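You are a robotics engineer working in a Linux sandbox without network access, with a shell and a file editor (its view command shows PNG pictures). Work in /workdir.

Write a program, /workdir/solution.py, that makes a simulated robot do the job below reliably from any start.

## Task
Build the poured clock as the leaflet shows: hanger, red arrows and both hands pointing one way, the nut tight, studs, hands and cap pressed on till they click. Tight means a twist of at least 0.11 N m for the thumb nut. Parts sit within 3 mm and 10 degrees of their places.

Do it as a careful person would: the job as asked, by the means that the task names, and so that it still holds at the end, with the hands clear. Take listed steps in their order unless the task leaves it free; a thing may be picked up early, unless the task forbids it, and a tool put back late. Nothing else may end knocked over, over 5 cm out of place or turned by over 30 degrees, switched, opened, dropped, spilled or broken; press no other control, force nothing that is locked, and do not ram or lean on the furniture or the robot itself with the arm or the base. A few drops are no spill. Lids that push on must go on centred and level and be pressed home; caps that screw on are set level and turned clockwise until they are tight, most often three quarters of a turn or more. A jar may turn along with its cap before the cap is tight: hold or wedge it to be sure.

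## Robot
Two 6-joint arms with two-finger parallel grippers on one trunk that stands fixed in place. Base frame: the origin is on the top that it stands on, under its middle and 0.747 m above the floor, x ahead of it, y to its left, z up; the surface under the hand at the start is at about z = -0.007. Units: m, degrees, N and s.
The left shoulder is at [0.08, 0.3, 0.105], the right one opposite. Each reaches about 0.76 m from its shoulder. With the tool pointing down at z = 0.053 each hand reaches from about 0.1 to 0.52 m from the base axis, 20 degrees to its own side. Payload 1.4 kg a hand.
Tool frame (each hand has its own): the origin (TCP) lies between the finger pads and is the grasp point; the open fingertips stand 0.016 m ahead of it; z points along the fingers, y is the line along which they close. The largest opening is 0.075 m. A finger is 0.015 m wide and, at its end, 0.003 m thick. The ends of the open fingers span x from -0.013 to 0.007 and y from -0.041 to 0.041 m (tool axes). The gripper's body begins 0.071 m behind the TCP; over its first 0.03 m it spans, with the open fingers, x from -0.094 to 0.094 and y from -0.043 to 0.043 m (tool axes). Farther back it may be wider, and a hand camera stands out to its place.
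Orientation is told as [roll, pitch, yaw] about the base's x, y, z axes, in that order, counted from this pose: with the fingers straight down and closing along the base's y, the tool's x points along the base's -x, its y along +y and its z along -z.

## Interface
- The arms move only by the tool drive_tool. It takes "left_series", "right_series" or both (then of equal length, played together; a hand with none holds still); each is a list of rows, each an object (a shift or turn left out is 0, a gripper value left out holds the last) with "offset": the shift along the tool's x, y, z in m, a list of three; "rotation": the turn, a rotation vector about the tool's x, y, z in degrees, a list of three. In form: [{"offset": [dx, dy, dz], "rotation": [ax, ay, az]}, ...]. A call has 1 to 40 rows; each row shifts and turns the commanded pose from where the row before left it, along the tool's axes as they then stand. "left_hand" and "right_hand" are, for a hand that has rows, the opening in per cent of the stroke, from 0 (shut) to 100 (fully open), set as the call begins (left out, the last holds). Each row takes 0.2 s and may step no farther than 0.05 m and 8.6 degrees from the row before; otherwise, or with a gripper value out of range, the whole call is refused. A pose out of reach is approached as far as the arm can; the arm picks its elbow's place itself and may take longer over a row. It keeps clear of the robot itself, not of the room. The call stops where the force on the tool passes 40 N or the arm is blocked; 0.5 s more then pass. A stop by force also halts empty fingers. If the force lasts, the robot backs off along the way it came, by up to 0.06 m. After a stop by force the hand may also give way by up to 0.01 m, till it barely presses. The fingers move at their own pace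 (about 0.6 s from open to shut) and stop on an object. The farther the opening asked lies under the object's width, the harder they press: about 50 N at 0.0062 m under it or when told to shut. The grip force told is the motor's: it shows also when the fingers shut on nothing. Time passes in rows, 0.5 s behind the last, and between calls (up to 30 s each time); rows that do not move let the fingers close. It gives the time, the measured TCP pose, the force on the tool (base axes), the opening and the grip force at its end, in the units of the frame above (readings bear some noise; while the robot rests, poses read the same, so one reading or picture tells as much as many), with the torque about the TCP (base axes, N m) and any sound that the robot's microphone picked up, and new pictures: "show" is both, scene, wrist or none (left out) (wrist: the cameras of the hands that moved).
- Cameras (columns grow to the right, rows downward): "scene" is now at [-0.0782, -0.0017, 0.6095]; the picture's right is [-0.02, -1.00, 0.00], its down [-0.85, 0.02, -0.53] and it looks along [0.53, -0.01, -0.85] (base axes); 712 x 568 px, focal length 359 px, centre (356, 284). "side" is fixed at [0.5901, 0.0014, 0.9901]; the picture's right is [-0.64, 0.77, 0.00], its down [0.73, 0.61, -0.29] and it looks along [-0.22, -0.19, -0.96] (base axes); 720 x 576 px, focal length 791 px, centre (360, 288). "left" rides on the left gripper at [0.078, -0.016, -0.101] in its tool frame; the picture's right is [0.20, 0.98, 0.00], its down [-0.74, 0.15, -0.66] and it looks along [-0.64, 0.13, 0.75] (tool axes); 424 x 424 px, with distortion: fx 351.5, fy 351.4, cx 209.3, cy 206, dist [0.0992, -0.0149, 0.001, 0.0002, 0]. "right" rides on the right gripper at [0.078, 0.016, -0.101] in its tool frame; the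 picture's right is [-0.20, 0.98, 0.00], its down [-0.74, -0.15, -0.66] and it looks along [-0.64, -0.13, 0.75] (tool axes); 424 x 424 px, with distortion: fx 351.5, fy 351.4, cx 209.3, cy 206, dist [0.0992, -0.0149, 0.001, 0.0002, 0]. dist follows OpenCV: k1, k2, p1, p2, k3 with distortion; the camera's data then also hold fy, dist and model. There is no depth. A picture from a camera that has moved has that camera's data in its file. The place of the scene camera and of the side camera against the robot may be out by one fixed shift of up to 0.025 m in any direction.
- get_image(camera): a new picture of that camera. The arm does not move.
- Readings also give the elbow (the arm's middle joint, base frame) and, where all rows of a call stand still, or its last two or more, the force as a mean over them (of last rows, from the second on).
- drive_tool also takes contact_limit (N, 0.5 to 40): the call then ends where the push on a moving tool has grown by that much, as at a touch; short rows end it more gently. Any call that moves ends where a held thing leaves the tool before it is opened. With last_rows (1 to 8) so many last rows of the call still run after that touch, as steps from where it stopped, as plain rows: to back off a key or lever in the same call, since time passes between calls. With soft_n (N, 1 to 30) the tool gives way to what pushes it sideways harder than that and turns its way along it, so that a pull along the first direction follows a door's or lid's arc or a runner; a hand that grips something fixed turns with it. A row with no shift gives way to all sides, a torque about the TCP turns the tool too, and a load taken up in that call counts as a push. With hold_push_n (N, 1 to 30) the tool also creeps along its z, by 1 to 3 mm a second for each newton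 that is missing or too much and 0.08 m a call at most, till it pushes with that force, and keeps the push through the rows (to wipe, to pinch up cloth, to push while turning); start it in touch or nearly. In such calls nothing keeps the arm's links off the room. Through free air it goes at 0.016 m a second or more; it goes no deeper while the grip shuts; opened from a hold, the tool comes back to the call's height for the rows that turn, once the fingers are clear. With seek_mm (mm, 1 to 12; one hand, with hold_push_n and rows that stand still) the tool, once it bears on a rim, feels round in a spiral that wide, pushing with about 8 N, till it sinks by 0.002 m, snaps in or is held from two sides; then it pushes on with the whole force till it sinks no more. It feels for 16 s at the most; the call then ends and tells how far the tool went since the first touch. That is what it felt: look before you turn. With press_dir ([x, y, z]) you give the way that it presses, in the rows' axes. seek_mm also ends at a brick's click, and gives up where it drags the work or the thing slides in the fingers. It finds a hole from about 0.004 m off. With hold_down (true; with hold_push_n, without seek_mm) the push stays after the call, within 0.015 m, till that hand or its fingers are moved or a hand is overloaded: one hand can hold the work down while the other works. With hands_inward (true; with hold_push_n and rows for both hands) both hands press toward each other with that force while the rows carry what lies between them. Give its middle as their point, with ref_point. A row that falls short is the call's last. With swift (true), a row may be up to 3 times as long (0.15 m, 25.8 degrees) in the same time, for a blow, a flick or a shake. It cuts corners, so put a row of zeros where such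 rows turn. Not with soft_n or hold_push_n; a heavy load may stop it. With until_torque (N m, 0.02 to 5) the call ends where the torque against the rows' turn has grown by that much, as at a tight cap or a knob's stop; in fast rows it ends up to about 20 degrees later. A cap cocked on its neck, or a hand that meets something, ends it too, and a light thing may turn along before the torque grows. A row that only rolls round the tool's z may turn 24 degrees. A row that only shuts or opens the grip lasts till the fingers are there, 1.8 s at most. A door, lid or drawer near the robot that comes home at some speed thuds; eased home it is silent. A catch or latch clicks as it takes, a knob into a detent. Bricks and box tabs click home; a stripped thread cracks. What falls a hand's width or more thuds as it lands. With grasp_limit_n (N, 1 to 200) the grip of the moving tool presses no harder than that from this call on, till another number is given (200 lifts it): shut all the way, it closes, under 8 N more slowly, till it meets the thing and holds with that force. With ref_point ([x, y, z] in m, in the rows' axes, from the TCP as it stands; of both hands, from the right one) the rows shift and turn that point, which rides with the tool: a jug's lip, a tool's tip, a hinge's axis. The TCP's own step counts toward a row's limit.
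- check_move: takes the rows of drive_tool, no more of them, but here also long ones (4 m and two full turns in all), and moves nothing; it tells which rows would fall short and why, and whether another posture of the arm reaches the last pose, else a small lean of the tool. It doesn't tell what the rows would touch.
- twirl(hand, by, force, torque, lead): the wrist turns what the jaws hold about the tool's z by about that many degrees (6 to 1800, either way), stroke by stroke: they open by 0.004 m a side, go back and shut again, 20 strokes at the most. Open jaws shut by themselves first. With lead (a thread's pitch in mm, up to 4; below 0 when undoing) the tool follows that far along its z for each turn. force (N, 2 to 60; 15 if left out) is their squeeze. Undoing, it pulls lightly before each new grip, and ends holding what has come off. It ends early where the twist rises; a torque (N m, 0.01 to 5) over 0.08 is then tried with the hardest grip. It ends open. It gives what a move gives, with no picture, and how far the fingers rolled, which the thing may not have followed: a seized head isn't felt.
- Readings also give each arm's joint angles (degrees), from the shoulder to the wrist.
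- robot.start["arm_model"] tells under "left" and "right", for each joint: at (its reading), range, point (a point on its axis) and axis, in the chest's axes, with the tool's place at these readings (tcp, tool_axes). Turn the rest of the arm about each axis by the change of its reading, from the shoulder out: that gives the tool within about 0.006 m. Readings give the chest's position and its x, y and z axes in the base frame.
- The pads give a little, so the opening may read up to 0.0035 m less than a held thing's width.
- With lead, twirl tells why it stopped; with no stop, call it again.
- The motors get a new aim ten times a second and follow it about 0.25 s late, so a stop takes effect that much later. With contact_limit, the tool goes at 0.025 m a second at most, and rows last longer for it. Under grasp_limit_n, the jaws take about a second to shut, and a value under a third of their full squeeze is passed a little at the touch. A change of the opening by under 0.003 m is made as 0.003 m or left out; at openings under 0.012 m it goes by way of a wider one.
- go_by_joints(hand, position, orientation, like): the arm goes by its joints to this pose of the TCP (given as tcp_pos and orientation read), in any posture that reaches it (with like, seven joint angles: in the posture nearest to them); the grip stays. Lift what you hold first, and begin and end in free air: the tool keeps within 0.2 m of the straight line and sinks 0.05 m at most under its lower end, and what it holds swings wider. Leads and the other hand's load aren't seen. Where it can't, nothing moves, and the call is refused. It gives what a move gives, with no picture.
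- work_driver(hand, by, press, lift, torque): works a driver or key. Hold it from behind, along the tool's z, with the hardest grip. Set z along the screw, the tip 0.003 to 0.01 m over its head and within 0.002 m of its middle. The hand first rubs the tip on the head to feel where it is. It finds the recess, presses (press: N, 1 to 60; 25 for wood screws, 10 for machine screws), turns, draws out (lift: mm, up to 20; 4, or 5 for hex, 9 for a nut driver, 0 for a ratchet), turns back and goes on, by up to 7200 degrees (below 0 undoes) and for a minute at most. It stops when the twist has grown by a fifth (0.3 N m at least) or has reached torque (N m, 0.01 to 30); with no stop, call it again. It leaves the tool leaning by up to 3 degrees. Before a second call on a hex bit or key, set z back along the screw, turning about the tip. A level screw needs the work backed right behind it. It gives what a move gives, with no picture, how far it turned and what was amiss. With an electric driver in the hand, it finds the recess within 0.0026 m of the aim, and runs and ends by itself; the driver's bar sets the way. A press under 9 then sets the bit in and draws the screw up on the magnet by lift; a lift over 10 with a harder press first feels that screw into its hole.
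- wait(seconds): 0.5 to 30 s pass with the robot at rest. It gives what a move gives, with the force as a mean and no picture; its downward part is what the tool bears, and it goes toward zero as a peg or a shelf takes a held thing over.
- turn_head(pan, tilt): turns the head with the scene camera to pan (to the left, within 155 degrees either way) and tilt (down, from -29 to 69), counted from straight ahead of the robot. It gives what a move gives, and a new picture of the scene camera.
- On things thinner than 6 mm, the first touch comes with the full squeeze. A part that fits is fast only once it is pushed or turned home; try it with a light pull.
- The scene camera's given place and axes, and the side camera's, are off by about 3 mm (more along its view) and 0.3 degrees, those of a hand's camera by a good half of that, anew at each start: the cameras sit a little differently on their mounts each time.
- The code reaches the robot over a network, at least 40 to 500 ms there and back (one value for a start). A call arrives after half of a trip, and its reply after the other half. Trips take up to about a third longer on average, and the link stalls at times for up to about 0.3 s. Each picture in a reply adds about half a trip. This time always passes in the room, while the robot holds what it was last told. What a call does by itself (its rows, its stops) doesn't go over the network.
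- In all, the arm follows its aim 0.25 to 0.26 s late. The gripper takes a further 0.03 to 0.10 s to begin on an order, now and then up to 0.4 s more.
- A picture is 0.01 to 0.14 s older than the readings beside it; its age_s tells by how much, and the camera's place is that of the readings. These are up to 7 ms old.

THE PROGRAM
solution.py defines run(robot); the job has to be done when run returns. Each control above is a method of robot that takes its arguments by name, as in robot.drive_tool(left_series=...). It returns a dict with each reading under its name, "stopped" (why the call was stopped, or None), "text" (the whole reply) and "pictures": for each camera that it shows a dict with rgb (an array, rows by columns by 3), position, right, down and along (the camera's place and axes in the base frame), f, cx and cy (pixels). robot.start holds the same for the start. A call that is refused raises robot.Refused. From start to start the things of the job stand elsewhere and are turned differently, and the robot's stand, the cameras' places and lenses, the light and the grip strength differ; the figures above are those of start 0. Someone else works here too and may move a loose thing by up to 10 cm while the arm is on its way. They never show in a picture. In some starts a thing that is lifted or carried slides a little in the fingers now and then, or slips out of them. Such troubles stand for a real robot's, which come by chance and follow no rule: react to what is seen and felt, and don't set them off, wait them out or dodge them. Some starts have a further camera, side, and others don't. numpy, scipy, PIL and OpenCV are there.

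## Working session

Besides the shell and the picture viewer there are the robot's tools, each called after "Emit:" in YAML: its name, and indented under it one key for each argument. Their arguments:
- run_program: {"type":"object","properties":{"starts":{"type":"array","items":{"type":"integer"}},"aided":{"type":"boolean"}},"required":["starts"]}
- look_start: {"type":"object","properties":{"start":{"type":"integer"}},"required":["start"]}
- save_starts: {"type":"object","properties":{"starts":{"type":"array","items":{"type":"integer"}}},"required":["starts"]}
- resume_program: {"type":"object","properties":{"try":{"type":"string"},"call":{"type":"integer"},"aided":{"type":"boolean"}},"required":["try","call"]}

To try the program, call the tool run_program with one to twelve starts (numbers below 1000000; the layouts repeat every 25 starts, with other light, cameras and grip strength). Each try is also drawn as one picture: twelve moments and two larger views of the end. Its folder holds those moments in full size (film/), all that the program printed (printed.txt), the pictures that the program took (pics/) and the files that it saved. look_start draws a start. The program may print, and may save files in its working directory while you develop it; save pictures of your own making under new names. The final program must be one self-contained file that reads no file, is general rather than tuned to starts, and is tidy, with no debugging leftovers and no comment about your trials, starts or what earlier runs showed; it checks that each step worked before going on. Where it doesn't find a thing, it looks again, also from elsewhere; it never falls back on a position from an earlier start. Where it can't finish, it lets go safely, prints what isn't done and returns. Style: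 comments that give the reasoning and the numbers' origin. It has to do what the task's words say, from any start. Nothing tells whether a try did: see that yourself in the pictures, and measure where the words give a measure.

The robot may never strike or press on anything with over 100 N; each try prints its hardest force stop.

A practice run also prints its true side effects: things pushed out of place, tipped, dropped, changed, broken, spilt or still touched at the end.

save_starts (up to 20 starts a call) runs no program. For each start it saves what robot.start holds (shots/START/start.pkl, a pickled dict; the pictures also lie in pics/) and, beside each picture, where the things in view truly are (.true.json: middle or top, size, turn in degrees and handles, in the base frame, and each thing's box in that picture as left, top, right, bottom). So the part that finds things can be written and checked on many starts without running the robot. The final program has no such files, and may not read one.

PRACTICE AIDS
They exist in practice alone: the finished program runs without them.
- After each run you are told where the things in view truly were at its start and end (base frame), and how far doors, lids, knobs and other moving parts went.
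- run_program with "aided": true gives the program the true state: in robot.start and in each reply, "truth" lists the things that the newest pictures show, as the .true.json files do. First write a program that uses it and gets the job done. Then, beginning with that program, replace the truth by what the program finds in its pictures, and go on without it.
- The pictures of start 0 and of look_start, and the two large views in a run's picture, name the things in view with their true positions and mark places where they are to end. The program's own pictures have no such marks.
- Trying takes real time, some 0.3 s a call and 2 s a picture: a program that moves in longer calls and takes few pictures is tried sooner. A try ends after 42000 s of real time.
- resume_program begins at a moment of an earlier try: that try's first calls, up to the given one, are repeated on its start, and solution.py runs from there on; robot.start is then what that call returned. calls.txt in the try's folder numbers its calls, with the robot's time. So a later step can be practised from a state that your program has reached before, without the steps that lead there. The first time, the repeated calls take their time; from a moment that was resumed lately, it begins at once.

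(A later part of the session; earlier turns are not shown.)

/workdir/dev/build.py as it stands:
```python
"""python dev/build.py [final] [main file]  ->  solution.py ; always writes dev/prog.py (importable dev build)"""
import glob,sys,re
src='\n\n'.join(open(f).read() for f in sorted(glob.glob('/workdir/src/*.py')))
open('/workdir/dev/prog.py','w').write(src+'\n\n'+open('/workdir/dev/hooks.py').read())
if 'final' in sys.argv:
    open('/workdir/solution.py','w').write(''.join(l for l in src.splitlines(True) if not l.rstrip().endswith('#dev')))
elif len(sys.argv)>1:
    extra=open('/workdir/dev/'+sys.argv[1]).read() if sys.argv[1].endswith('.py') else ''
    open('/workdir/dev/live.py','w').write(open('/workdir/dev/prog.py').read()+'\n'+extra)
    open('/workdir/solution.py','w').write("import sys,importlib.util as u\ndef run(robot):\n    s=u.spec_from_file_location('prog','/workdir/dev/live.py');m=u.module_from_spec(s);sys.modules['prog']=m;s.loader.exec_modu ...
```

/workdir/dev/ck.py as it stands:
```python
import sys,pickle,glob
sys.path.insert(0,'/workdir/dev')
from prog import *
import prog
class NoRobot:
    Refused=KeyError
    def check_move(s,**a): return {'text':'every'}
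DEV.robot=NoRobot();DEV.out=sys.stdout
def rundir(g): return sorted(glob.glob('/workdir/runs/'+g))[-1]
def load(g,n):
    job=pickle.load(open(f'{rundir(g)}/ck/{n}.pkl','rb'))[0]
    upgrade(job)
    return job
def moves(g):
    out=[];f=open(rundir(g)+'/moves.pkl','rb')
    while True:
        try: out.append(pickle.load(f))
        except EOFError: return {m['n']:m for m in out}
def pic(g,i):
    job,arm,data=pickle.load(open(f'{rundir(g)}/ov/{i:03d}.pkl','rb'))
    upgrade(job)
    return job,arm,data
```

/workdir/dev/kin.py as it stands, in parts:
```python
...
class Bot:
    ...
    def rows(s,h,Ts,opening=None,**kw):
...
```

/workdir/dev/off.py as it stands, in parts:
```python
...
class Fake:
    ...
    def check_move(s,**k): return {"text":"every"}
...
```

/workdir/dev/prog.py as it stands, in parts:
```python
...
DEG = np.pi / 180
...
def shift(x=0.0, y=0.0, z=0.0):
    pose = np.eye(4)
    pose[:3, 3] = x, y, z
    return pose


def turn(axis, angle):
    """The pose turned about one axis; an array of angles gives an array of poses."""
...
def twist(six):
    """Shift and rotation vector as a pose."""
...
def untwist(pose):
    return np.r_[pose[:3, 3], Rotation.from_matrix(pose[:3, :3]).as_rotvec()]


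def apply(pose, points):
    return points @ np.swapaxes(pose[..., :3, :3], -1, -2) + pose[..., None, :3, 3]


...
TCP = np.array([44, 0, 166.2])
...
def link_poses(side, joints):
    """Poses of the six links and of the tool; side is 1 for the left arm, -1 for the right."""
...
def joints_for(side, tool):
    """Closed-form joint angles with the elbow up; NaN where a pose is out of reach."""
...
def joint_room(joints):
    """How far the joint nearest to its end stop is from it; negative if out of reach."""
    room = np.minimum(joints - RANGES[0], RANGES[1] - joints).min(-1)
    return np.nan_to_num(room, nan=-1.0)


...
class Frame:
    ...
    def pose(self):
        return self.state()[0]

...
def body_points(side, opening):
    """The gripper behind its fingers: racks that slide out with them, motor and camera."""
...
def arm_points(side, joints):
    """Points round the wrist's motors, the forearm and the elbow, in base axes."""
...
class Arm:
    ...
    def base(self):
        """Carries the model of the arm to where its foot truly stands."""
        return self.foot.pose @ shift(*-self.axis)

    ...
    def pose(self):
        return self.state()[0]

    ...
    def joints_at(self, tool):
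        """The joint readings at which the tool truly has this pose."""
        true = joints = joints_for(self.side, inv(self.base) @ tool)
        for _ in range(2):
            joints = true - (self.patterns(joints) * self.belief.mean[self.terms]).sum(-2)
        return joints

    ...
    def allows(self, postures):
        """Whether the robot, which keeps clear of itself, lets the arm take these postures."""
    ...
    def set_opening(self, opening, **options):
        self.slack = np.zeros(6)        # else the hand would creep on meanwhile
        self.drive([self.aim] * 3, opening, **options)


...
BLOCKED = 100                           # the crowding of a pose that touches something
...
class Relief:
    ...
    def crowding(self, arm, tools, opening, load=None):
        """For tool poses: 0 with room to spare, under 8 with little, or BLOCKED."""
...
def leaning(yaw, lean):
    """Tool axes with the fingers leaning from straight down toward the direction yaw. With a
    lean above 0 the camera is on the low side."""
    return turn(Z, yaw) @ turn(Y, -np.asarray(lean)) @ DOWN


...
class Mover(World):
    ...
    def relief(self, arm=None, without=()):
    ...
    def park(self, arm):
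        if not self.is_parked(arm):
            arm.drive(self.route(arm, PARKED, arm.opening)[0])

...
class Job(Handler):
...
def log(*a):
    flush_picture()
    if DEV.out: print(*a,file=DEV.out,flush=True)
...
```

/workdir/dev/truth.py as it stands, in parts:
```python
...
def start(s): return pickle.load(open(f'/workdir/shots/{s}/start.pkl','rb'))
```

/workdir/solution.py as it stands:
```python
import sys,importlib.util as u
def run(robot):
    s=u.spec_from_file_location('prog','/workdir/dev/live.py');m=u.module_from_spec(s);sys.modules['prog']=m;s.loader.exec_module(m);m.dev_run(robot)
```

```bash
cd /workdir; cat src/g_motion.py; grep -h "_hand': 38.66" runs/09[0-4]*/log.txt runs/08[5-9]*/log.txt | cut -c1-75 | awk '{print}' | head -70
```

```text
# ------------------------------------------------------------------ moving about

BLOCKED = 100                           # the crowding of a pose that touches something
# The leaflet is seen only from afar, and the shaft could slip between the arm's test points.
EXTRA_ROOM = {"leaflet": 6, "movement": (0, 8, 8)}


class Relief:
    """Height maps of the obstacles, grown by three margins: the least for the fingers, the
    least for the rest of the arm, and a comfortable one."""

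    MARGINS = (1.2, 6, 16)
    ORIGIN, CELL, SIZE = np.array([-350, -950]), 2.0, np.array([700, 950])

    def __init__(self, floor):
        self.heights = np.stack([np.full(self.SIZE, floor + margin, np.float32)
                                 for margin in (0.2, 4, 12)])

    def add(self, shape, pose, extra=0.0):
        for planes, corners in shape.solids:
            cells = (apply(pose, corners)[:, :2] - self.ORIGIN) / self.CELL
            planes = np.float32(planes @ inv(pose))
            slope = np.where(abs(planes[:, 2]) < 1e-5, 1e-5, planes[:, 2])
            for heights, margin in zip(self.heights, np.add(self.MARGINS, extra)):
                pad = margin / self.CELL + 2
                low = np.clip(cells.min(0) - pad, 0, self.SIZE).astype(int)
                high = np.clip(cells.max(0) + pad, 0, self.SIZE).astype(int)
                xs, ys = (np.float32(np.arange(low[k], high[k]) * self.CELL + self.ORIGIN[k])
                          for k in (X, Y))
                level = (float(margin) - planes[:, 3] - xs[:, None, None] * planes[:, 0]
                         - ys[:, None] * planes[:, 1]) / slope
                top, bottom = level[..., slope > 0].min(2), level[..., slope < 0].max(2)
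                window = heights[low[0]:high[0], low[1]:high[1]]
                np.maximum(window, top, out=window, where=top > bottom)

    def height(self, points, margin):
        cells = np.clip(np.nan_to_num(points[..., :2] - self.ORIGIN) / self.CELL + 0.5,
                        0, self.SIZE - 1).astype(int)
        return self.heights[margin, cells[..., 0], cells[..., 1]]

    def touches(self, points, margin):
        return (points[..., 2] < self.height(points, margin)).any(-1)

    def crowding(self, arm, tools, opening, load=None):
        """For tool poses: 0 with room to spare, under 8 with little, or BLOCKED."""
        base = arm.base
        joints = joints_for(arm.side, inv(base) @ tools)
        fingers = finger_points(opening)
        fingers = apply(tools, fingers if load is None else np.r_[fingers, load])
        body = apply(tools, body_points(arm.side, opening))
        rest = np.concatenate([body, apply(base, arm_points(arm.side, joints))], -2)
        # The robot may refuse to fold its gripper nearer than 62 mm to its upper arm's axis.
        near = apply(inv(base @ link_poses(arm.side, np.nan_to_num(joints))[1]),
                     np.concatenate([body, fingers[..., ::12, :]], -2))
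        near[..., Z] -= np.clip(near[..., Z], 0, 264)
        near = norm(near, axis=-1).min(-1)
        folded = (near < 62) | (joints[..., 2] + joints[..., 3] > 208 * DEG)
        return np.where(self.touches(fingers, 0) | self.touches(rest, 1) | (near < 42), BLOCKED,
                        self.touches(fingers, 1) + 0.4 * self.touches(fingers, 2)
                        + self.touches(rest, 2) + 5 * folded)


def leaning(yaw, lean):
    """Tool axes with the fingers leaning from straight down toward the direction yaw. With a
    lean above 0 the camera is on the low side."""
    return turn(Z, yaw) @ turn(Y, -np.asarray(lean)) @ DOWN


def raised(pose, height):
    return shift(z=height) @ pose


class Mover(World):
    """Brings the arms from place to place without touching anything."""

    def __init__(self, robot):
        super().__init__(robot)
        self.walls = Relief(-np.inf)
        self.last = None                # the newest picture of a hand camera

    def robot_shape(self, resting=None):
        """The head's pole, both arms' feet and their plates, and an arm resting over its foot."""
        parts = [(circle(96, corners=12), 60), (box(-110, 30, -30, 30), 700)]
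        for arm in self.arms:
            y = arm.axis[Y]
            parts += [(box(20, 100, y - 110, y + 110), 20), (circle(96, *arm.axis, 12), 140)]
            if arm is resting:
                parts += [(circle(120, 45, y, 8), 700), (circle(136, *arm.axis, 16), 200)]
        shape = Shape(99)
        for outline, top in parts:
            shape.solid(np.r_[at_height(outline, -20), at_height(outline, top)])
        return shape

    def relief(self, arm=None, without=()):
        relief = Relief(self.table.pose[2, 3])
        for thing, pose in self.placed().items():
            if thing not in without and thing.rests_on(self.table):
                relief.add(thing.shape, pose, EXTRA_ROOM.get(thing.name, 0))
        if arm:
            relief.add(self.robot_shape(self.arms[arm.side > 0]), np.eye(4))
            np.maximum(relief.heights, self.walls.heights, out=relief.heights)
        return relief

    def note_top(self, pictures):
        """Outlines the green top. It stands in a corner, with walls behind the leaflet and to
        its right."""
        points = [apply(thing.pose, thing.shape.corners) for thing in self.placed()]
        for picture in pictures:
            green = cv2.morphologyEx(np.uint8(picture.layers[0][..., TABLE] > 0.6) & picture.clear,
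                                     cv2.MORPH_OPEN, np.ones((7, 7)))
            _, labels, stats, _ = cv2.connectedComponentsWithStats(green)
            green = (green > 0) & (stats[labels, cv2.CC_STAT_AREA] > 1500)
            points.append(picture.on_level(np.argwhere(green)[::3, ::-1], self.table.pose[2, 3]))
        points = np.concatenate(points)[:, :2]
        self.sides = sides = ConvexHull(points[norm(points, axis=1) < 1500]).equations
        xs, ys = (np.arange(Relief.SIZE[k]) * Relief.CELL + Relief.ORIGIN[k] for k in (X, Y))
        leaflet = self.kit["leaflet"]
        corner = leaflet.pose[:2, :2].sum(1) if leaflet.parent else np.array([1, -0.5])
        room = np.full(Relief.SIZE, np.inf)
        for nx, ny, offset in sides[sides[:, :2] @ corner > -0.5]:
            room = np.minimum(room, -nx * xs[:, None] - ny * ys - offset)
        room[(abs(xs[:, None] - 110) < 220) & (abs(abs(ys) - ARM_Y) < 70)] = 99    # the parked arms
        self.walls.heights = np.float32([np.where(room < margin, 2000, -np.inf)
                                         for margin in (12, 15, 35)])

    def route(self, arm, goal, opening):
        """Joint postures to the goal by a low arch that has room, and whether that is clear."""
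        relief, load, offers = self.relief(arm), arm.load, []
        for arch, wrist in itertools.product((0, 0.12, 0.25, 0.45, 0.7, 1), (0, 1)):
            share = arch * np.array([0, 1, 1, wrist, wrist, 0])
            knots = [arm.aim, *(end + share * (PARKED - end) for end in (arm.aim, goal)), goal]
            way = np.concatenate([np.linspace(a, b, 80) for a, b in zip(knots, knots[1:])])
            tools = arm.tool_at(way)
            # Rows may be 50 mm and 8.6 degrees long; count the way in a little less than that.
            swing = Rotation.from_matrix(np.swapaxes(tools[:-1, :3, :3], 1, 2) @ tools[1:, :3, :3])
            steps = norm(np.diff(tools[:, :3, 3], axis=0), axis=1)
            rows = np.r_[0, np.cumsum(np.maximum(steps / 36, swing.magnitude() / (7 * DEG)) + 1e-9)]
            crowding = relief.crowding(arm, tools[1::2], opening, load) @ np.diff(rows)[::2]
            offers.append((crowding, way, rows))
        offers.sort(key=lambda offer: offer[0] + 0.025 * offer[2][-1])

        def is_clear(offer):
            crowding, way, rows = offer
            samples = np.searchsorted(rows, np.linspace(min(0.5, rows[-1]), rows[-1], 30))
            return crowding < 1.2 * BLOCKED and arm.allows(way[samples])

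        crowding, way, rows = (clear := next(filter(is_clear, offers), None)) or offers[0]
        log(f"  route crowding {crowding:.1f} rows {rows[-1]:.1f}") if crowding > 0.3 else 0  #dev
        steps = np.linspace(0, rows[-1], int(rows[-1]) + 2)[1:]
        return np.transpose([np.interp(steps, rows, angles) for angles in way.T]), bool(clear)

    @staticmethod
    def is_parked(arm):
        return abs(arm.aim - PARKED).max() < 2 * DEG

    def park(self, arm):
        if not self.is_parked(arm):
            arm.drive(self.route(arm, PARKED, arm.opening)[0])

    def make_way_for(self, arm):
        """Only one arm is out over the table at a time."""
        self.park(self.arms[arm.side > 0])

    def travel(self, arm, tool, opening=None):
        self.make_way_for(arm)
        goal = arm.joints_at(tool)
        if joint_room(goal) < -DEG:
            raise Trouble(f"a pose is out of the {arm.name} arm's reach")
        for _ in range(2):
            way, clear = self.route(arm, goal, opening or arm.opening)
            if clear:
                arm.trim = np.zeros(6)
                arm.drive([*way, goal, goal], opening)
                return arm.resync()
            self.park(arm)
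        raise NoWay(f"there is no clear way for the {arm.name} arm")

    def look(self, arm):
        self.last = self.picture(arm)
        return self.observe(self.last)

    def viewpoint(self, arm, point, distance, slant, roll, across):
        """Cost and pose of the tool that shows the point above the gap between the fingers,
        seen at about that slant from straight above, with the wrist rolled about so far, and
        with the line of sight square to the direction across."""
        sight = (arm.camera.local @ [0, -0.25 * distance, 0.97 * distance, 1])[:3]
        yaws, leans = grid(np.arange(0, 360, 10), np.arange(-25, 56, 8)).T * DEG
        # At the end of its reach, the hand looks down steeply only when it is rolled over.
        tools = leaning(yaws, leans) @ turn(Z, np.c_[[0, -112, 112]] * DEG)
        tools = shift(*point) @ tools.reshape(-1, 4, 4) @ shift(*-sight)
        joints = arm.joints_at(tools)
        fine = joint_room(joints) > 4 * DEG
        if not fine.any():
            return np.inf, None
        tools, joints = tools[fine], joints[fine]
        # The arm may not be calibrated yet, so it must also be clear 20 mm lower down.
        relief = self.relief(arm)
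        crowding = relief.crowding(arm, raised(tools, -20), STROKE, arm.load)
        sights = ((tools @ arm.camera.local)[:, :3, 3] - point) / distance
        if distance < 260:
            # A small thing should be seen down to its foot. From under 170 mm the fingers allow
            # only flat views; if those are barred, one from farther off is better.
            rays = point + sights[:, None] * np.c_[12:120:3] - [0, 0, 6]
            barred = (rays[..., Z] < relief.height(rays, 0)).any(1)
            crowding += barred * (BLOCKED if distance < 170 else 5)
        cost = (np.where(crowding >= BLOCKED, np.inf, 0.3 * crowding) + 0.5 * abs(joints[:, 4])
                + 2 * abs(np.arccos(sights[:, Z].clip(-1, 1)) - slant * DEG)
                + 0.5 * abs(joints[:, 5] - roll * DEG) + 6 * (sights @ across) ** 2
                + np.interp(joints[:, 2] / DEG, (22, 32), (0.5, 0))
                + np.interp(joint_room(joints) / DEG, (4, 9), (0.5, 0)))
        return cost.min(), tools[cost.argmin()]

    def view(self, point, distance, slant=35, roll=0.0, arms=None, across=(0, 0, 0)):
        """Looks at a point with the hand camera that gets there best. Gives what it saw."""
        self.last = None
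        for farther in (0, 30, 70, 150, 260) if distance < 350 else (0, -50, -100, -160):
            offers = [(*self.viewpoint(arm, point, distance + farther, slant, roll, across), arm)
                      for arm in arms or self.arms]
            # An arm that is out already is sooner there; one that holds a part sees less.
            cost, tool, arm = min(offers, key=lambda offer: offer[0] + 2 * bool(offer[2].held)
                                  + 0.4 * self.is_parked(offer[2]))
            if cost < np.inf:
                with contextlib.suppress(NoWay):
                    self.travel(arm, tool, None if arm.held else STROKE)
                    return self.look(arm)
        return set()
  c265 l 3r at [ 312.3 -171.8   53.8] lag [-1.  -1.   2.6] F [0. 1. 0.] op 
  c290 r 3r at [305.6  42.5  53.9] lag [ 0.4 -0.6  0.4] F [-0. -0. -1.] op 
  c235 r 3r at [ 402.4 -207.4   54.4] lag [ 0.2 -0.9  1.1] F [ 0. -1. -0.] 
  c187 l 3r at [360.6  51.2  50.8] lag [-0.3  0.6  2.1] F [ 0.  0. -0.] op 
  c210 l 3r at [294.2  15.1  59.9] lag [ 2.7 -1.2 -0.6] F [-1.  0. -1.] op 
  c216 r 3r at [354.3 150.7  53. ] lag [-0.2  0.5  1.3] F [ 0. -1.  0.] op 
  c193 l 3r at [ 285.1 -156.3   61.2] lag [ 0.1 -0.5 -0.9] F [ 0. -0. -0.] 
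  c174 r 3r at [ 476.4 -219.7   30.2] lag [-0.8 -0.5  0.4] F [ 1. -0. -1.] 
  c212 r 3r at [324.9  62.8  45. ] lag [-1.3  0.4 -3.5] F [ 0.  0. -0.] op 
  c307 r 3r at [433.7 101.1  45.8] lag [  0.6  -0.6 -12.3] F [-1. -1.  3.] 
  c269 l 3r at [368.6  80.5  32.1] lag [ 0.6 -0.3 -0.9] F [-0.  0. -0.] op 
  c261 l 3r at [ 399.1 -208.5   32.3] lag [ -3.3   3.7 -17.9] F [0. 0. 2.] 
  c368 r 3r at [221.8  43.7  28.6] lag [ -2.1  -4.1 -10.7] F [ 0. -1.  2.] 
  c192 l 3r at [ 307.2 -142.7   62.4] lag [-0.   0.3  0.9] F [ 1. -1. -0.] 
  c268 l 3r at [389.8 137.7  58.7] lag [0.7 0.7 2.5] F [-0. -1. -1.] op 29.
  c273 r 3r at [275.9  43.7  56.7] lag [0.7 0.9 1.9] F [ 0. -1. -1.] op 29.
  c243 l 3r at [ 432.6 -175.    31. ] lag [ -4.8   4.6 -23.9] F [-1. -1.  2
  c264 r 3r at [220.1 106.9  54.5] lag [-0.5  1.2  1.1] F [-0. -1.  1.] op 
  c210 l 3r at [ 384.7 -167.9   53. ] lag [0.7 0.1 1.5] F [ 0.  1. -1.] op 
  c326 l 3r at [328.2 200.6  56.4] lag [ 1.  -0.1  2.7] F [ 0. -1. -1.] op 
  c243 l 3r at [ 375.8 -161.7   28.8] lag [ -4.8   4.9 -19. ] F [ 1. -0.  1
  c377 r 3r at [199.7  34.3  57.4] lag [0.1 0.7 0.2] F [ 1.  0. -1.] op 29.
  c280 r 3r at [214.   33.4  51.5] lag [0.5 0.4 1. ] F [ 1. -0. -1.] op 29.
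  c261 r 3r at [385.2  22.9  54.3] lag [ 0.4  1.4 -0.3] F [-2.  0.  1.] op 
  c339 r 3r at [359.1  51.5  55.2] lag [-0.5 -0.4  0.8] F [ 0. -0. -0.] op 
  c210 r 3r at [349.4 158.2  57.9] lag [-1.1  0.8 -0.5] F [ 0. -1. -0.] op 
  c239 l 3r at [ 284.6 -155.9   52.9] lag [-0.4 -0.8  1.5] F [ 0. -0.  0.] 
  c197 r 3r at [ 482.8 -222.5   52.9] lag [ 0.8 -0.2  0.3] F [-1.  1. -0.] 
  c248 l 3r at [290.8  63.6  53. ] lag [-0.2  0.4  2. ] F [ 0.  0. -1.] op 
  c214 r 3r at [326.8  59.2  56.2] lag [-0.8  0.5 -1. ] F [-1. -1.  1.] op 
  c310 l 3r at [373.3  76.1  34.4] lag [-1.6  0.3 -2.1] F [0. 0. 0.] op 28.
  c268 r 3r at [ 383.8 -233.3   63.8] lag [-0.2  0.7  0.6] F [-1.  0. -1.] 
  c198 l 3r at [ 378.  -129.6   57.5] lag [-0.1 -0.4 -0.7] F [-1. -0.  0.] 
```

```bash
cd /workdir/dev; grep -n "plan dial\|== .* dial" ../runs/094_start164/log.txt; ./E <<'X'
from ck import *
j,a,d=pic('094_start164',142)
D=j.kit['dial'];rel=j.relief(a,[D])
print(a.pose,a.joints/DEG)
ahead=a.pose[:2,Z]/norm(a.pose[:2,Z])
for dz in (0,-12,-24):
    T=np.array([shift(*-k*ahead,dz)@a.pose for k in (0,10,20,27,33,38,45)])
    print(dz,rel.crowding(a,T,29))
    pts=np.concatenate([apply(T,body_points(a.side,29)),arm_points(a.side,a.joints_at(T))],1)
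    r=norm(pts[...,:2],axis=-1);i=r.argmin(1);print([pts[k,i[k]].round(0).tolist() for k in range(len(T))])
    print([ (np.where(p[:,2]<100,norm(p[:,:2],axis=1),999)).min().round(0) for p in pts])
T=a.pose@shift(z=-38);print(rel.crowding(a,T[None],32),T[:3,3])
j=load('094_start164',371);a=j.arms[1];print(a.reading[:3,3],a.pose[:3,3],a.joints/DEG)
L=link_poses(a.side,a.joints);print([l[:3,3].round(0).tolist() for l in L])
X
ls ../runs/039*/ ; grep -n "39_" *.py | head
```

```text
260:plan dial right lean 90 way 30 tip 5 cost 29.7 pick 2.9 2 stations
279:== held dial call 271 real 467s cpu 38s
303:== put dial call 293 real 504s cpu 40s
304:plan dial right lean 90 way 33 tip 4 cost 17.1 pick 2.5 2 stations
323:== held dial call 308 real 527s cpu 41s
347:== put dial call 330 real 580s cpu 43s
348:plan dial right lean 90 way 2 tip 2 cost 5.8 pick 2.8 1 stations
371:== held dial call 347 real 606s cpu 45s
[[ -0.72   0.13   0.68 225.51]
 [  0.69   0.13   0.71  51.35]
 [  0.01   0.98  -0.18  54.32]
 [  0.     0.     0.     1.  ]] [ 65.85  23.46 162.74 -82.66  19.13  90.51]
0 [0.4 0.4 1.  1.  1.  1.  1. ]
[[74.0, 34.0, 87.0], [67.0, 26.0, 87.0], [60.0, 19.0, 87.0], [55.0, 14.0, 87.0], [51.0, 10.0, 87.0], [48.0, 6.0, 87.0], [43.0, 1.0, 87.0]]
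[np.float64(81.0), np.float64(72.0), np.float64(63.0), np.float64(57.0), np.float64(52.0), np.float64(48.0), np.float64(43.0)]
-12 [  2.4   1.4   1.4   1.4   1.4 100.  100. ]
[[74.0, 34.0, 75.0], [67.0, 26.0, 75.0], [60.0, 19.0, 75.0], [55.0, 14.0, 75.0], [51.0, 10.0, 75.0], [48.0, 6.0, 75.0], [43.0, 1.0, 75.0]]
[np.float64(81.0), np.float64(72.0), np.float64(63.0), np.float64(57.0), np.float64(52.0), np.float64(48.0), np.float64(43.0)]
-24 [100. 100. 100. 100. 100. 100. 100.]
[[74.0, 34.0, 63.0], [67.0, 26.0, 63.0], [60.0, 19.0, 63.0], [55.0, 14.0, 63.0], [51.0, 10.0, 63.0], [48.0, 6.0, 63.0], [43.0, 1.0, 63.0]]
[np.float64(81.0), np.float64(72.0), np.float64(63.0), np.float64(57.0), np.float64(52.0), np.float64(48.0), np.float64(43.0)]
[1.] [199.6   24.43  61.24]
[212.9  32.3  15.8] [203.97  27.47  28.81] [ 68.44  23.85 168.39 -83.38  21.54  90.86]
[[60.0, -300.0, 105.0], [67.0, -281.0, 105.0], [107.0, -182.0, 346.0], [109.0, -176.0, 94.0], [135.0, -111.0, 70.0], [135.0, -111.0, 70.0], [213.0, 32.0, 16.0]]
t_self.py:4:R=pickle.load(open('/workdir/runs/039_start19/res.pkl','rb'))
```

```bash
cd /workdir/dev; cat > m13.py <<'X'
def main(robot,job):
    job=Job(robot);rng=np.random.default_rng(int(abs(robot.start['right_tcp_pos'][0])*1e4));res=[]
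    for a in job.arms: job.park(a)
    for a in job.arms: a.set_opening(30)
    rel=[job.relief(a) for a in job.arms]
    while len(res)<700:
        i=rng.integers(2);arm=job.arms[i];N=400
        p=np.c_[rng.uniform(0,380,N),rng.uniform(-600,600,N),rng.uniform(22,75,N)]
        T=twist(np.pad(p,[(0,0),(0,3)]))@leaning(rng.uniform(0,7,N),rng.uniform(55,85,N)*DEG)@turn(Z,rng.choice([-1,1],N)*np.pi/2+rng.normal(0,.08,N))
        q=joints_for(arm.side,T);ok=(joint_room(q)>DEG)&((apply(T,np.array([[0,0,0],-TCP]))[...,X]<260).any(1));T,q=T[ok],q[ok]
        if not len(T): continue
        cr=rel[i].crowding(arm,arm.base@T,30)
        for t,qq,c0 in zip(T,q,cr):
            if c0>=BLOCKED: continue
            if qq[2]<150*DEG and c0<1 and rng.random()<.8: continue
            P=link_poses(arm.side,np.linspace(arm.aim,qq,6)[1:])[6];rows=[];c=arm.command
            for p in P:
                s=untwist(inv(c)@p);c=p;rows.append({'offset':(s[:3]/1e3).tolist(),'rotation':(s[3:]/DEG).tolist()})
            try: res.append((arm.side,t,qq,c0,robot.check_move(**{arm.name+'_series':rows})['text']))
            except robot.Refused as e: log(e)
    pickle.dump(res,open('res.pkl','wb'))
    arm=job.arms[1]
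    for q in ([68.44,23.85,169.39,-83.38,21.54,90.86],[0,23.85,169.39,-83.38,21.54,90.86],[69.5,23.85,168.39,-83.38,21.54,90.86],[69.5,23.85,168.39,-83.38,19,90.86],[0,23.85,171,-83.38,21.54,90.86]):
        print(q,arm.allows(np.array([q])*DEG))
X
python build.py m13.py
```

```text
(no output)
```

Emit:
run_program:
  starts: [19,164]
  aided: true

```text
start 19: the program ran to its end; ended at 77 s after 714 calls; force stops 0; side effects: none; picture: runs/095_start19/film.png
truly, at the start (base frame, m): clock holder middle [0.317, 0.087, 0.014], turned 91.0 degrees; clock movement middle [0.119, 0.063, 0.026], turned 37.0 degrees; steel hanger middle [0.365, -0.125, 0.016], turned -80.0 degrees; rubber washer middle [0.228, -0.148, 0.017], turned -170.0 degrees; poured dial middle [0.28, 0.299, 0.035], turned -110.0 degrees; steel washer middle [0.236, -0.197, 0.016], turned -170.0 degrees; thumb nut middle [0.245, -0.246, 0.019], turned -170.0 degrees; hour stud middle [0.318, -0.171, 0.012], turned 156.0 degrees; hour stud middle [0.165, -0.02, 0.004], turned 99.0 degrees; hour stud middle [0.173, -0.119, 0.004], turned 9.0 degrees; hour stud middle [0.48, -0.233, 0.004], turned -128.0 degrees; hour hand middle [0.393, -0.186, 0.018], turned 100.0 degrees; minute hand middle [0.388, -0.237, 0.018], turned 100.0 degrees; red cap middle [0.119, 0.356, 0.003], turned 112.0 degrees; wooden puck middle [0.28, 0.299, 0.015], turned -150.0 degrees; parts board middle [0.322, -0.193, 0.01], turned -80.0 degrees
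truly, at the end (base frame, m): clock holder middle [0.317, 0.087, 0.014], turned 91.0 degrees; clock movement middle [0.119, 0.063, 0.026], turned 37.0 degrees; steel hanger middle [0.365, -0.125, 0.016], turned -80.0 degrees; rubber washer middle [0.228, -0.148, 0.017], turned -170.0 degrees; poured dial middle [0.28, 0.299, 0.035], turned -110.0 degrees; steel washer middle [0.236, -0.197, 0.016], turned -170.0 degrees; thumb nut middle [0.245, -0.246, 0.019], turned -170.0 degrees; hour stud middle [0.318, -0.171, 0.012], turned 156.0 degrees; hour stud middle [0.165, -0.02, 0.004], turned 99.0 degrees; hour stud middle [0.173, -0.119, 0.004], turned 9.0 degrees; hour stud middle [0.48, -0.233, 0.004], turned -128.0 degrees; hour hand middle [0.393, -0.186, 0.018], turned 100.0 degrees; minute hand middle [0.388, -0.237, 0.018], turned 100.0 degrees; red cap middle [0.119, 0.356, 0.003], turned 112.0 degrees; wooden puck middle [0.28, 0.299, 0.015], turned -150.0 degrees; parts board middle [0.322, -0.193, 0.01], turned -80.0 degrees
[68.44, 23.85, 169.39, -83.38, 21.54, 90.86] True
[0, 23.85, 169.39, -83.38, 21.54, 90.86] True
[69.5, 23.85, 168.39, -83.38, 21.54, 90.86] True
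[69.5, 23.85, 168.39, -83.38, 19, 90.86] True
[0, 23.85, 171, -83.38, 21.54, 90.86] True

start 164: the program ran to its end; ended at 147 s after 713 calls; force stops 0; side effects: none; picture: runs/095_start164/film.png
truly, at the start (base frame, m): clock holder middle [0.269, 0.113, 0.011], turned 23.0 degrees; clock movement middle [0.102, 0.07, 0.023], turned 118.0 degrees; steel hanger middle [0.347, -0.124, 0.013], turned -94.0 degrees; rubber washer middle [0.208, -0.115, 0.014], turned 176.0 degrees; poured dial middle [0.262, 0.315, 0.032], turned -170.0 degrees; steel washer middle [0.205, -0.165, 0.013], turned 176.0 degrees; thumb nut middle [0.202, -0.215, 0.017], turned 176.0 degrees; hour stud middle [0.125, -0.248, 0.001], turned -57.0 degrees; hour stud middle [0.106, -0.061, 0.001], turned -60.0 degrees; hour stud middle [0.456, -0.123, 0.001], turned -143.0 degrees; hour stud middle [0.466, -0.031, 0.001], turned 3.0 degrees; hour hand middle [0.36, -0.19, 0.016], turned 86.0 degrees; minute hand middle [0.343, -0.239, 0.016], turned 86.0 degrees; red cap middle [0.421, 0.049, 0.001], turned 73.0 degrees; wooden puck middle [0.262, 0.315, 0.012], turned 150.0 degrees; parts board middle [0.289, -0.18, 0.007], turned -94.0 degrees
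truly, at the end (base frame, m): clock holder middle [0.269, 0.113, 0.011], turned 23.0 degrees; clock movement middle [0.102, 0.07, 0.023], turned 118.0 degrees; steel hanger middle [0.347, -0.124, 0.013], turned -94.0 degrees; rubber washer middle [0.208, -0.115, 0.014], turned 176.0 degrees; poured dial middle [0.262, 0.315, 0.032], turned -170.0 degrees; steel washer middle [0.205, -0.165, 0.013], turned 176.0 degrees; thumb nut middle [0.202, -0.215, 0.017], turned 176.0 degrees; hour stud middle [0.125, -0.248, 0.001], turned -57.0 degrees; hour stud middle [0.106, -0.061, 0.001], turned -60.0 degrees; hour stud middle [0.456, -0.123, 0.001], turned -143.0 degrees; hour stud middle [0.466, -0.031, 0.001], turned 3.0 degrees; hour hand middle [0.36, -0.19, 0.016], turned 86.0 degrees; minute hand middle [0.343, -0.239, 0.016], turned 86.0 degrees; red cap middle [0.421, 0.049, 0.001], turned 73.0 degrees; wooden puck middle [0.262, 0.315, 0.012], turned 150.0 degrees; parts board middle [0.289, -0.18, 0.007], turned -94.0 degrees
[68.44, 23.85, 169.39, -83.38, 21.54, 90.86] True
[0, 23.85, 169.39, -83.38, 21.54, 90.86] True
[69.5, 23.85, 168.39, -83.38, 21.54, 90.86] True
[69.5, 23.85, 168.39, -83.38, 19, 90.86] True
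[0, 23.85, 171, -83.38, 21.54, 90.86] True
```

```bash
cd /workdir/dev; cat ../runs/095_start164/log.txt | cut -c1-200 | tail -8; sed -n 397,404p ../runs/094_start164/log.txt | cut -c60-700; ./E <<'X'
from ck import *
import collections
R=sum([pickle.load(open(f'/workdir/runs/095_start{s}/res.pkl','rb')) for s in (19,164)],[])
print(collections.Counter(re.sub(r'[\d.]+','#',r[4])[:110] for r in R).most_common(12))
X
```

```text
  c2 l 9r at [265.6 301.2 386.5] lag [-0.1 -0.8  1. ] F [-0. -1. -1.] op 75.0   
  c4 r 9r at [ 269.1 -302.6  384.9] lag [-3.6  0.8  2.5] F [ 0.  2. -3.] op 75.0   
  c5 l 3r at [266.1 299.  384.8] lag [ 0.5  0.2 -0.4] F [ 1.  1. -0.] op 30.4 {'left_hand': 40.0}  
  c6 r 3r at [ 267.8 -302.   384.6] lag [-1.3  1.2 -0.2] F [0. 0. 0.] op 30.2 {'right_hand': 40.0}  
end 713 calls 0 pictures real 125s cpu 2s
F [ 0.  1. -1.] op 28.6   {'right hand out of reach, approached as far as the arm can': "row 5 (row 5: the arm would meet the robot's body; short by 0.003 m and 0.0 degrees)"}
F [ 1.  0. -0.] op 28.6   {'right hand out of reach, approached as far as the arm can': "row 1 (row 1: the arm would meet the robot's body; short by 0.01 m and 1.0 degrees)"}
F [ 1.  1. -0.] op 28.6   {'right hand out of reach, approached as far as the arm can': "row 1 (row 1: the arm would meet the robot's body; short by 0.015 m and 1.0 degrees)"}
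bot's body

-0.  0.  1.] op 40.5 {'right_hand': 54.13333333333333}  
F [1. 1. 1.] op 40.5   {'right hand out of reach, approached as far as the arm can': "row 1 (row 1: the arm would meet the robot's body; short by 0.008 m and 2.0 degrees)"}
F [1. 1. 1.] op 40.5   {'right hand out of reach, approached as far as the arm can': "row 1 (row 1: the arm would meet the robot's body; short by 0.013 m and 2.0 degrees)"}
[('every row is in reach', 1335), ("left hand would fall short: row # (row #: the arm would meet the robot's body; short by # m and # degrees; no ", 30), ("right hand would fall short: row # (row #: the arm would meet the robot's body; short by # m and # degrees; no", 24), ("left hand would fall short: row #, # (row #: the arm would meet the robot's body; short by # m and # degrees; ", 7), ("right hand would fall short: row #, # (row #: the arm would meet the robot's body; short by # m and # degrees;", 5), ("left hand would fall short: row # (row #: the arm would meet the robot's body; short by # m and # degrees; ano", 3), ("right hand would fall short: row # (row #: the arm would meet the robot's body; short by # m and # degrees; an", 1)]
```

```bash
cd /workdir/dev; ./E <<'X'
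from ck import *
R=sum([pickle.load(open(f'/workdir/runs/095_start{s}/res.pkl','rb')) for s in (19,164)],[])
def feats(side,q):
    L=link_poses(side,q);T=L[6]
    b=apply(T,body_points(side,30));r=arm_points(side,q)
    cam=apply(T,np.array([[80,-16*side,-105.]]))[0];w=L[3][:3,3]
    P=np.r_[b[:-36],r]
    low=P[P[:,2]<110]
    return dict(cam=cam.round(0),camr=round(norm(cam[:2])),w=w.round(0)*[1,side,1],wr=round(norm(w[:2]-[60,300*side])),trunk=round(norm(low[:,:2],axis=1).min()),own=round(norm(P[P[:,2]<140][:,:2]-[60,300*side],axis=1).min()))
bad=[r for r in R if 'every' not in r[4]]
for s,T,q,c,t in sorted(bad,key=lambda r:r[2][2]):
    print(s,(T[:3,3]*[1,s,1]).round(0),(q/DEG*[s,1,1,1,s,s]).round(0),c,*feats(s,q).values(),re.search(r'short by ([\d.]+)',t)[1])
m=moves('094_start164')
for n in (368,369,370,373): print(n,m[n]['q']/DEG,m[n]['cmd']/DEG,feats(-1,m[n]['q']))
X
```

```text
-1 [  80. -194.   61.] [-70.  57.  54.  60.  62.  -6.] 1.0 [127.  84. 119.] 152 [ 227. -163.  213.] 492 211 464 0.019
1 [  67. -184.   70.] [-70.  60.  55.  62.  75.  -3.] 1.0 [129. -75. 115.] 149 [ 231. -165.  188.] 495 199 453 0.013
1 [  62. -186.   72.] [-72.  39.  83.  31.  50. -35.] 0.0 [ 73. -77. 148.] 106 [ 188. -105.  232.] 424 177 427 0.016
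1 [  27. -168.   60.] [-73.  43. 112. -47.  71. -76.] 1.4 [ 66. -44.  92.] 79 [167. -41.  98.] 358 116 312 0.037
-1 [  59. -176.   55.] [-72.  29. 119. -26.  46. -60.] 1.4 [ 44.  52. 101.] 68 [161. -13. 160.] 329 137 302 0.015
1 [ 120. -225.   30.] [-78.  29. 120. -23.  30. 109.] 1.4 [ 233. -166.   69.] 287 [125. -18. 159.] 325 100 296 0.009
1 [ 139. -255.   74.] [-85.  31. 120. -46.   5.  88.] 2.4 [ 218. -148.   84.] 264 [ 89. -25. 143.] 327 50 282 0.007
-1 [ 182. -239.   65.] [-82.  39. 125. -67.  -1.  87.] 1.0 [244. 122.  57.] 273 [103. -10.  93.] 313 63 274 0.017
-1 [112. 374.  34.] [ 43.  26. 126.  86. -21. -73.] 5.4 [ 229. -330.   78.] 402 [280. 507. 154.] 302 407 116 0.017
-1 [ 38. 178.  51.] [-133.   15.  128.   83.  -37.  -68.] 5.4 [ -65. -254.   86.] 262 [-134.   94.  198.] 283 81 121 0.025
1 [ 16. 208.  45.] [-143.   19.  129.   84.  -30.  -68.] 6.4 [-82. 286.  89.] 298 [-168.  126.  181.] 287 113 112 0.05
1 [ 104. -220.   52.] [-81.  27. 129. -43.  27. 103.] 1.4 [ 214. -151.   76.] 262 [105.   9. 139.] 295 67 247 0.015
-1 [118. 228.  36.] [-29.  20. 130.  82.  25.  68.] 5.4 [ 191. -310.  112.] 364 [310. 161. 172.] 286 194 108 0.013
-1 [ 85. 399.  47.] [ 35.  27. 130.  87. -37. -71.] 7.4 [ 181. -311.   73.] 360 [299. 469. 137.] 292 411 112 0.017
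1 [ 27. 465.  65.] [142.  11. 130.  74.  51.  42.] 5.0 [ -8. 357. 133.] 357 [-153.  465.  212.] 269 419 156 0.003
-1 [102. 143.  53.] [-30.  21. 131.  78.  55.  56.] 5.0 [ 138. -260.  106.] 294 [304. 159. 165.] 282 201 147 0.01
-1 [124. 237.  32.] [-17.  19. 132.  85.  -1. -93.] 5.0 [ 192. -131.   74.] 233 [324. 217. 171.] 277 264 106 0.006
-1 [124. 348.  36.] [  5.  22. 133.  83. -28. -73.] 5.0 [ 177. -231.   72.] 291 [337. 327. 154.] 278 360 95 0.003
1 [111. 227.  64.] [-18.  11. 133.  86.  32.  64.] 5.0 [155. 329. 138.] 364 [312. 219. 201.] 264 231 95 0.005
1 [ 47. 198.  56.] [-57.  13. 133.  85.  37.  71.] 5.4 [151. 257. 116.] 298 [203.  76. 194.] 266 117 99 0.036
1 [ 36. 230.  55.] [-136.   13.  133.   85.  -25.  -68.] 5.4 [-73. 289. 104.] 298 [-132.  117.  194.] 265 126 88 0.034
1 [ 42. 155.  36.] [-143.   21.  133.   83.  -23.  101.] 6.4 [-23.  62. 105.] 66 [-158.  133.  157.] 275 135 82 0.049
1 [ 89. 382.  55.] [ 27.  21. 133.  86. -34. -67.] 5.4 [172. 284.  90.] 332 [303. 427. 159.] 274 391 97 0.023
1 [200. 204.  33.] [-77.  17. 133.  67. -53. -47.] 0.0 [ 71. 204.  65.] 216 [122.  37. 173.] 270 88 153 0.009
1 [205. 410.  51.] [ 84.  20. 134.  70.  62.  44.] 6.0 [ 87. 380. 106.] 390 [ 89. 571. 159.] 272 455 155 0.006
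-1 [ 54. 166.  43.] [-135.   12.  134.   74.  -45.  -56.] 5.4 [ -29. -263.   80.] 264 [-125.  116.  190.] 261 81 123 0.03
-1 [ 45. 136.  73.] [-146.   18.  135.   83.  -62.  -69.] 6.0 [  -6. -259.   71.] 259 [-163.  151.  164.] 268 92 133 0.045
1 [  32. -162.   30.] [-80.  25. 136. -44.  24. -85.] 1.4 [-18. -59.  98.] 62 [106.  36. 131.] 268 72 219 0.045
1 [117. 345.  32.] [ 75.  19. 136.  81.  29.  78.] 7.4 [ 11. 403.  89.] 403 [129. 554. 157.] 264 385 81 0.005
1 [ 45. 170.  43.] [ -48.   16.  136.   84.   20. -104.] 5.4 [102.  57.  84.] 117 [233. 107. 171.] 259 166 67 0.007
1 [140. 263.  35.] [-67.  16. 136.  85.  -5.  99.] 6.4 [242. 206.  98.] 318 [162.  61. 168.] 260 136 76 0.005
1 [  22. -165.   27.] [-84.  24. 137. -44.  16. -87.] 1.4 [-38. -68.  95.] 78 [ 88.  38. 132.] 263 53 214 0.059
1 [130. 333.  62.] [ 77.  15. 137.  87.  35.  71.] 5.0 [ 19. 378. 121.] 378 [119. 548. 173.] 255 400 79 0.004
1 [  2. 370.  61.] [ 76.  14. 138.  85. -39. -70.] 5.0 [131. 356.  88.] 379 [123. 546. 173.] 253 403 85 0.074
1 [ 98. 438.  39.] [ 127.   19.  138.   83.   27. -107.] 6.4 [ 33. 550.  69.] 551 [-95. 504. 150.] 257 364 65 0.005
-1 [ 28. 379.  47.] [ 55.  21. 138.  85. -10.  86.] 7.4 [  33. -492.  116.] 494 [206. 512. 141.] 257 354 70 0.082
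-1 [115. 261.  44.] [-84.  18. 138.  83. -32. -77.] 6.4 [  -4. -209.   71.] 209 [ 88.  47. 157.] 254 56 72 0.021
1 [116. 497.  72.] [122.  13. 138.  63.  74.  42.] 6.0 [ 54. 383. 104.] 387 [-72. 511. 176.] 249 441 157 0.01
1 [229. 209.  47.] [-76.  17. 139.  60. -66. -33.] 6.0 [101. 233.  72.] 254 [120.  54. 157.] 253 89 150 0.003
1 [ 93. 365.  67.] [ 14.   2. 139.  86. -33. -69.] 5.4 [145. 250. 108.] 289 [284. 356. 216.] 231 362 67 0.018
1 [119. 260.  47.] [-83.  14. 139.  81. -32. -66.] 6.4 [  0. 218.  89.] 218 [ 91.  53. 171.] 249 58 76 0.02
-1 [ 62. 231.  54.] [-26.  23. 140.  86.  35.  80.] 6.4 [ 142. -329.   97.] 358 [287. 187. 133.] 253 189 68 0.052
1 [ 42. 127.  32.] [-145.   17.  140.   63.  -63.  -54.] 1.0 [  1. 254.  40.] 254 [-145.  159.  154.] 249 82 136 0.055
-1 [ 65. 222.  71.] [-142.    3.  140.   84.  -35.  -56.] 6.0 [ -17. -312.  122.] 313 [-121.  160.  211.] 229 132 75 0.034
-1 [  99. -194.   64.] [-83.  32. 140. -75.  21.  94.] 1.0 [203. 111.  62.] 231 [89. 49. 94.] 252 55 213 0.011
-1 [120. 259.  38.] [ 18.  15. 140.  78.  33.  65.] 6.4 [  98. -370.  108.] 383 [293. 376. 162.] 245 312 74 0.003
-1 [146. 293.  50.] [-62.  12. 140.  85. -10.  88.] 7.4 [ 240. -243.  130.] 342 [174.  87. 173.] 242 157 62 0.01
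-1 [136. 432.  60.] [ 114.    5.  142.   84.   33. -115.] 6.0 [  83. -547.  101.] 553 [-33. 507. 197.] 226 368 59 0.013
1 [218. 287.  67.] [-64.  19. 142.  86. -38.  99.] 6.0 [271. 178. 122.] 324 [166.  82. 144.] 242 146 60 0.003
1 [ 53. 503.  69.] [ 40.  16. 143.  81. -55. 111.] 5.0 [167. 548. 120.] 573 [239. 452. 152.] 235 402 94 0.007
-1 [160. 313.  27.] [-47.   9. 144.  71. -42. -64.] 6.4 [  67. -224.   59.] 233 [214. 135. 177.] 226 209 83 0.022
1 [53. 27. 68.] [-56.   2. 144.  14.  66. -24.] 1.4 [ 65. 147. 125.] 160 [181. 122. 200.] 216 123 196 0.005
1 [ 29. 107.  40.] [-143.    2.  144.   45.  -58.  -14.] 6.0 [ 18. 234.  79.] 234 [-111.  170.  201.] 215 75 152 0.046
-1 [ 91. 526.  30.] [ 42.   7. 145.  29. -66. -10.] 1.0 [ 105. -395.   48.] 409 [224. 446. 177.] 219 446 178 0.018
1 [157. 473.  35.] [109.  10. 147.  42.  68.  20.] 6.0 [ 83. 375.  87.] 384 [-13. 506. 162.] 219 426 146 0.006
-1 [ 56. -23.  51.] [-60.  15. 150. -38.  67. -52.] 1.4 [  61. -105.   87.] 121 [166. 120. 138.] 209 84 157 0.004
1 [27. 82. 48.] [-144.    2.  152.   24.  -71.    3.] 5.0 [ 34. 213.  68.] 216 [-97. 188. 175.] 192 90 155 0.056
1 [233. 241.  73.] [  45.   13.  155.   79.   59. -112.] 6.0 [280. 365.  77.] 460 [194. 433. 136.] 189 289 57 0.004
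1 [ 57. 517.  23.] [ 48.  -4. 156.  16. -57.  18.] 0.4 [ 57. 393.  71.] 397 [174. 426. 180.] 170 425 141 0.008
1 [107. 515.  65.] [ 29.  -7. 162.   2. -77.  22.] 6.0 [ 76. 386.  70.] 393 [187. 370. 169.] 145 379 117 0.006
-1 [259. 307.  39.] [-47. -19. 163.  20. -57.  24.] 6.0 [ 135. -324.   86.] 351 [148. 207. 193.] 128 209 104 0.004
1 [172. 117.  29.] [-10.  -6. 167.  -5.  69. -16.] 1.0 [ 92. 218.  64.] 237 [188. 276. 157.] 130 227 103 0.01
-1 [82. 77. 57.] [-133.   -4.  168.  -17.  -75.   42.] 1.0 [  81. -209.   76.] 224 [-27. 207. 150.] 127 53 90 0.026
-1 [ 83. 524.  27.] [ 43. -18. 168.  -5. -53.  34.] 1.4 [  46. -400.   56.] 402 [142. 377. 173.] 112 397 92 0.042
-1 [ 52. 544.  48.] [ 48.  13. 169. -52. -76.  57.] 1.0 [  50. -411.   55.] 414 [148. 396. 116.] 130 360 79 0.04
-1 [157. 487.  30.] [ 17. -25. 170.   2. -54.  38.] 0.0 [  70. -395.   70.] 401 [153. 329. 177.] 97 340 76 0.014
-1 [71. 92. 43.] [-33.   8. 171. -28.  84. -29.] 6.0 [  54. -222.   68.] 228 [162. 233. 123.] 122 172 71 0.007
1 [159. 530.  43.] [ 27. -10. 171. -31. -58.  48.] 1.0 [ 85. 420.  56.] 428 [158. 351. 152.] 110 353 80 0.012
1 [48. 45. 75.] [-133.  -13.  171.  -36.  -62.   59.] 2.4 [ 79. 174.  83.] 191 [-13. 222. 157.] 107 78 81 0.009
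-1 [147.  85.  27.] [-22.   6. 171. -40.  71. -38.] 1.4 [  83. -197.   59.] 213 [170. 255. 126.] 119 197 67 0.022
368 [ 65.88  24.44 163.4  -79.18  19.08  89.79] [ 65.74  24.63 163.62 -77.18  18.69  89.33] {'cam': array([103.,  35.,  54.]), 'camr': 109, 'w': array([123., 158.,  94.]), 'wr': 155, 'trunk': 138, 'own': 110}
369 [ 68.44  23.85 168.39 -83.38  21.54  90.86] [ 70.22  24.55 171.62 -86.62  23.35  91.4 ] {'cam': array([86., 19., 54.]), 'camr': 88, 'w': array([109., 176.,  94.]), 'wr': 133, 'trunk': 127, 'own': 88}
370 [ 68.44  23.85 168.39 -83.38  21.54  90.86] [ 70.21  24.59 171.62 -86.65  23.33  91.39] {'cam': array([86., 19., 54.]), 'camr': 88, 'w': array([109., 176.,  94.]), 'wr': 133, 'trunk': 127, 'own': 88}
373 [ 68.41  23.85 168.35 -84.6   21.67  90.95] [ 73.96  25.6  174.99 -87.95  26.98  92.87] {'cam': array([87., 20., 58.]), 'camr': 89, 'w': array([109., 176.,  94.]), 'wr': 134, 'trunk': 127, 'own': 89}
```

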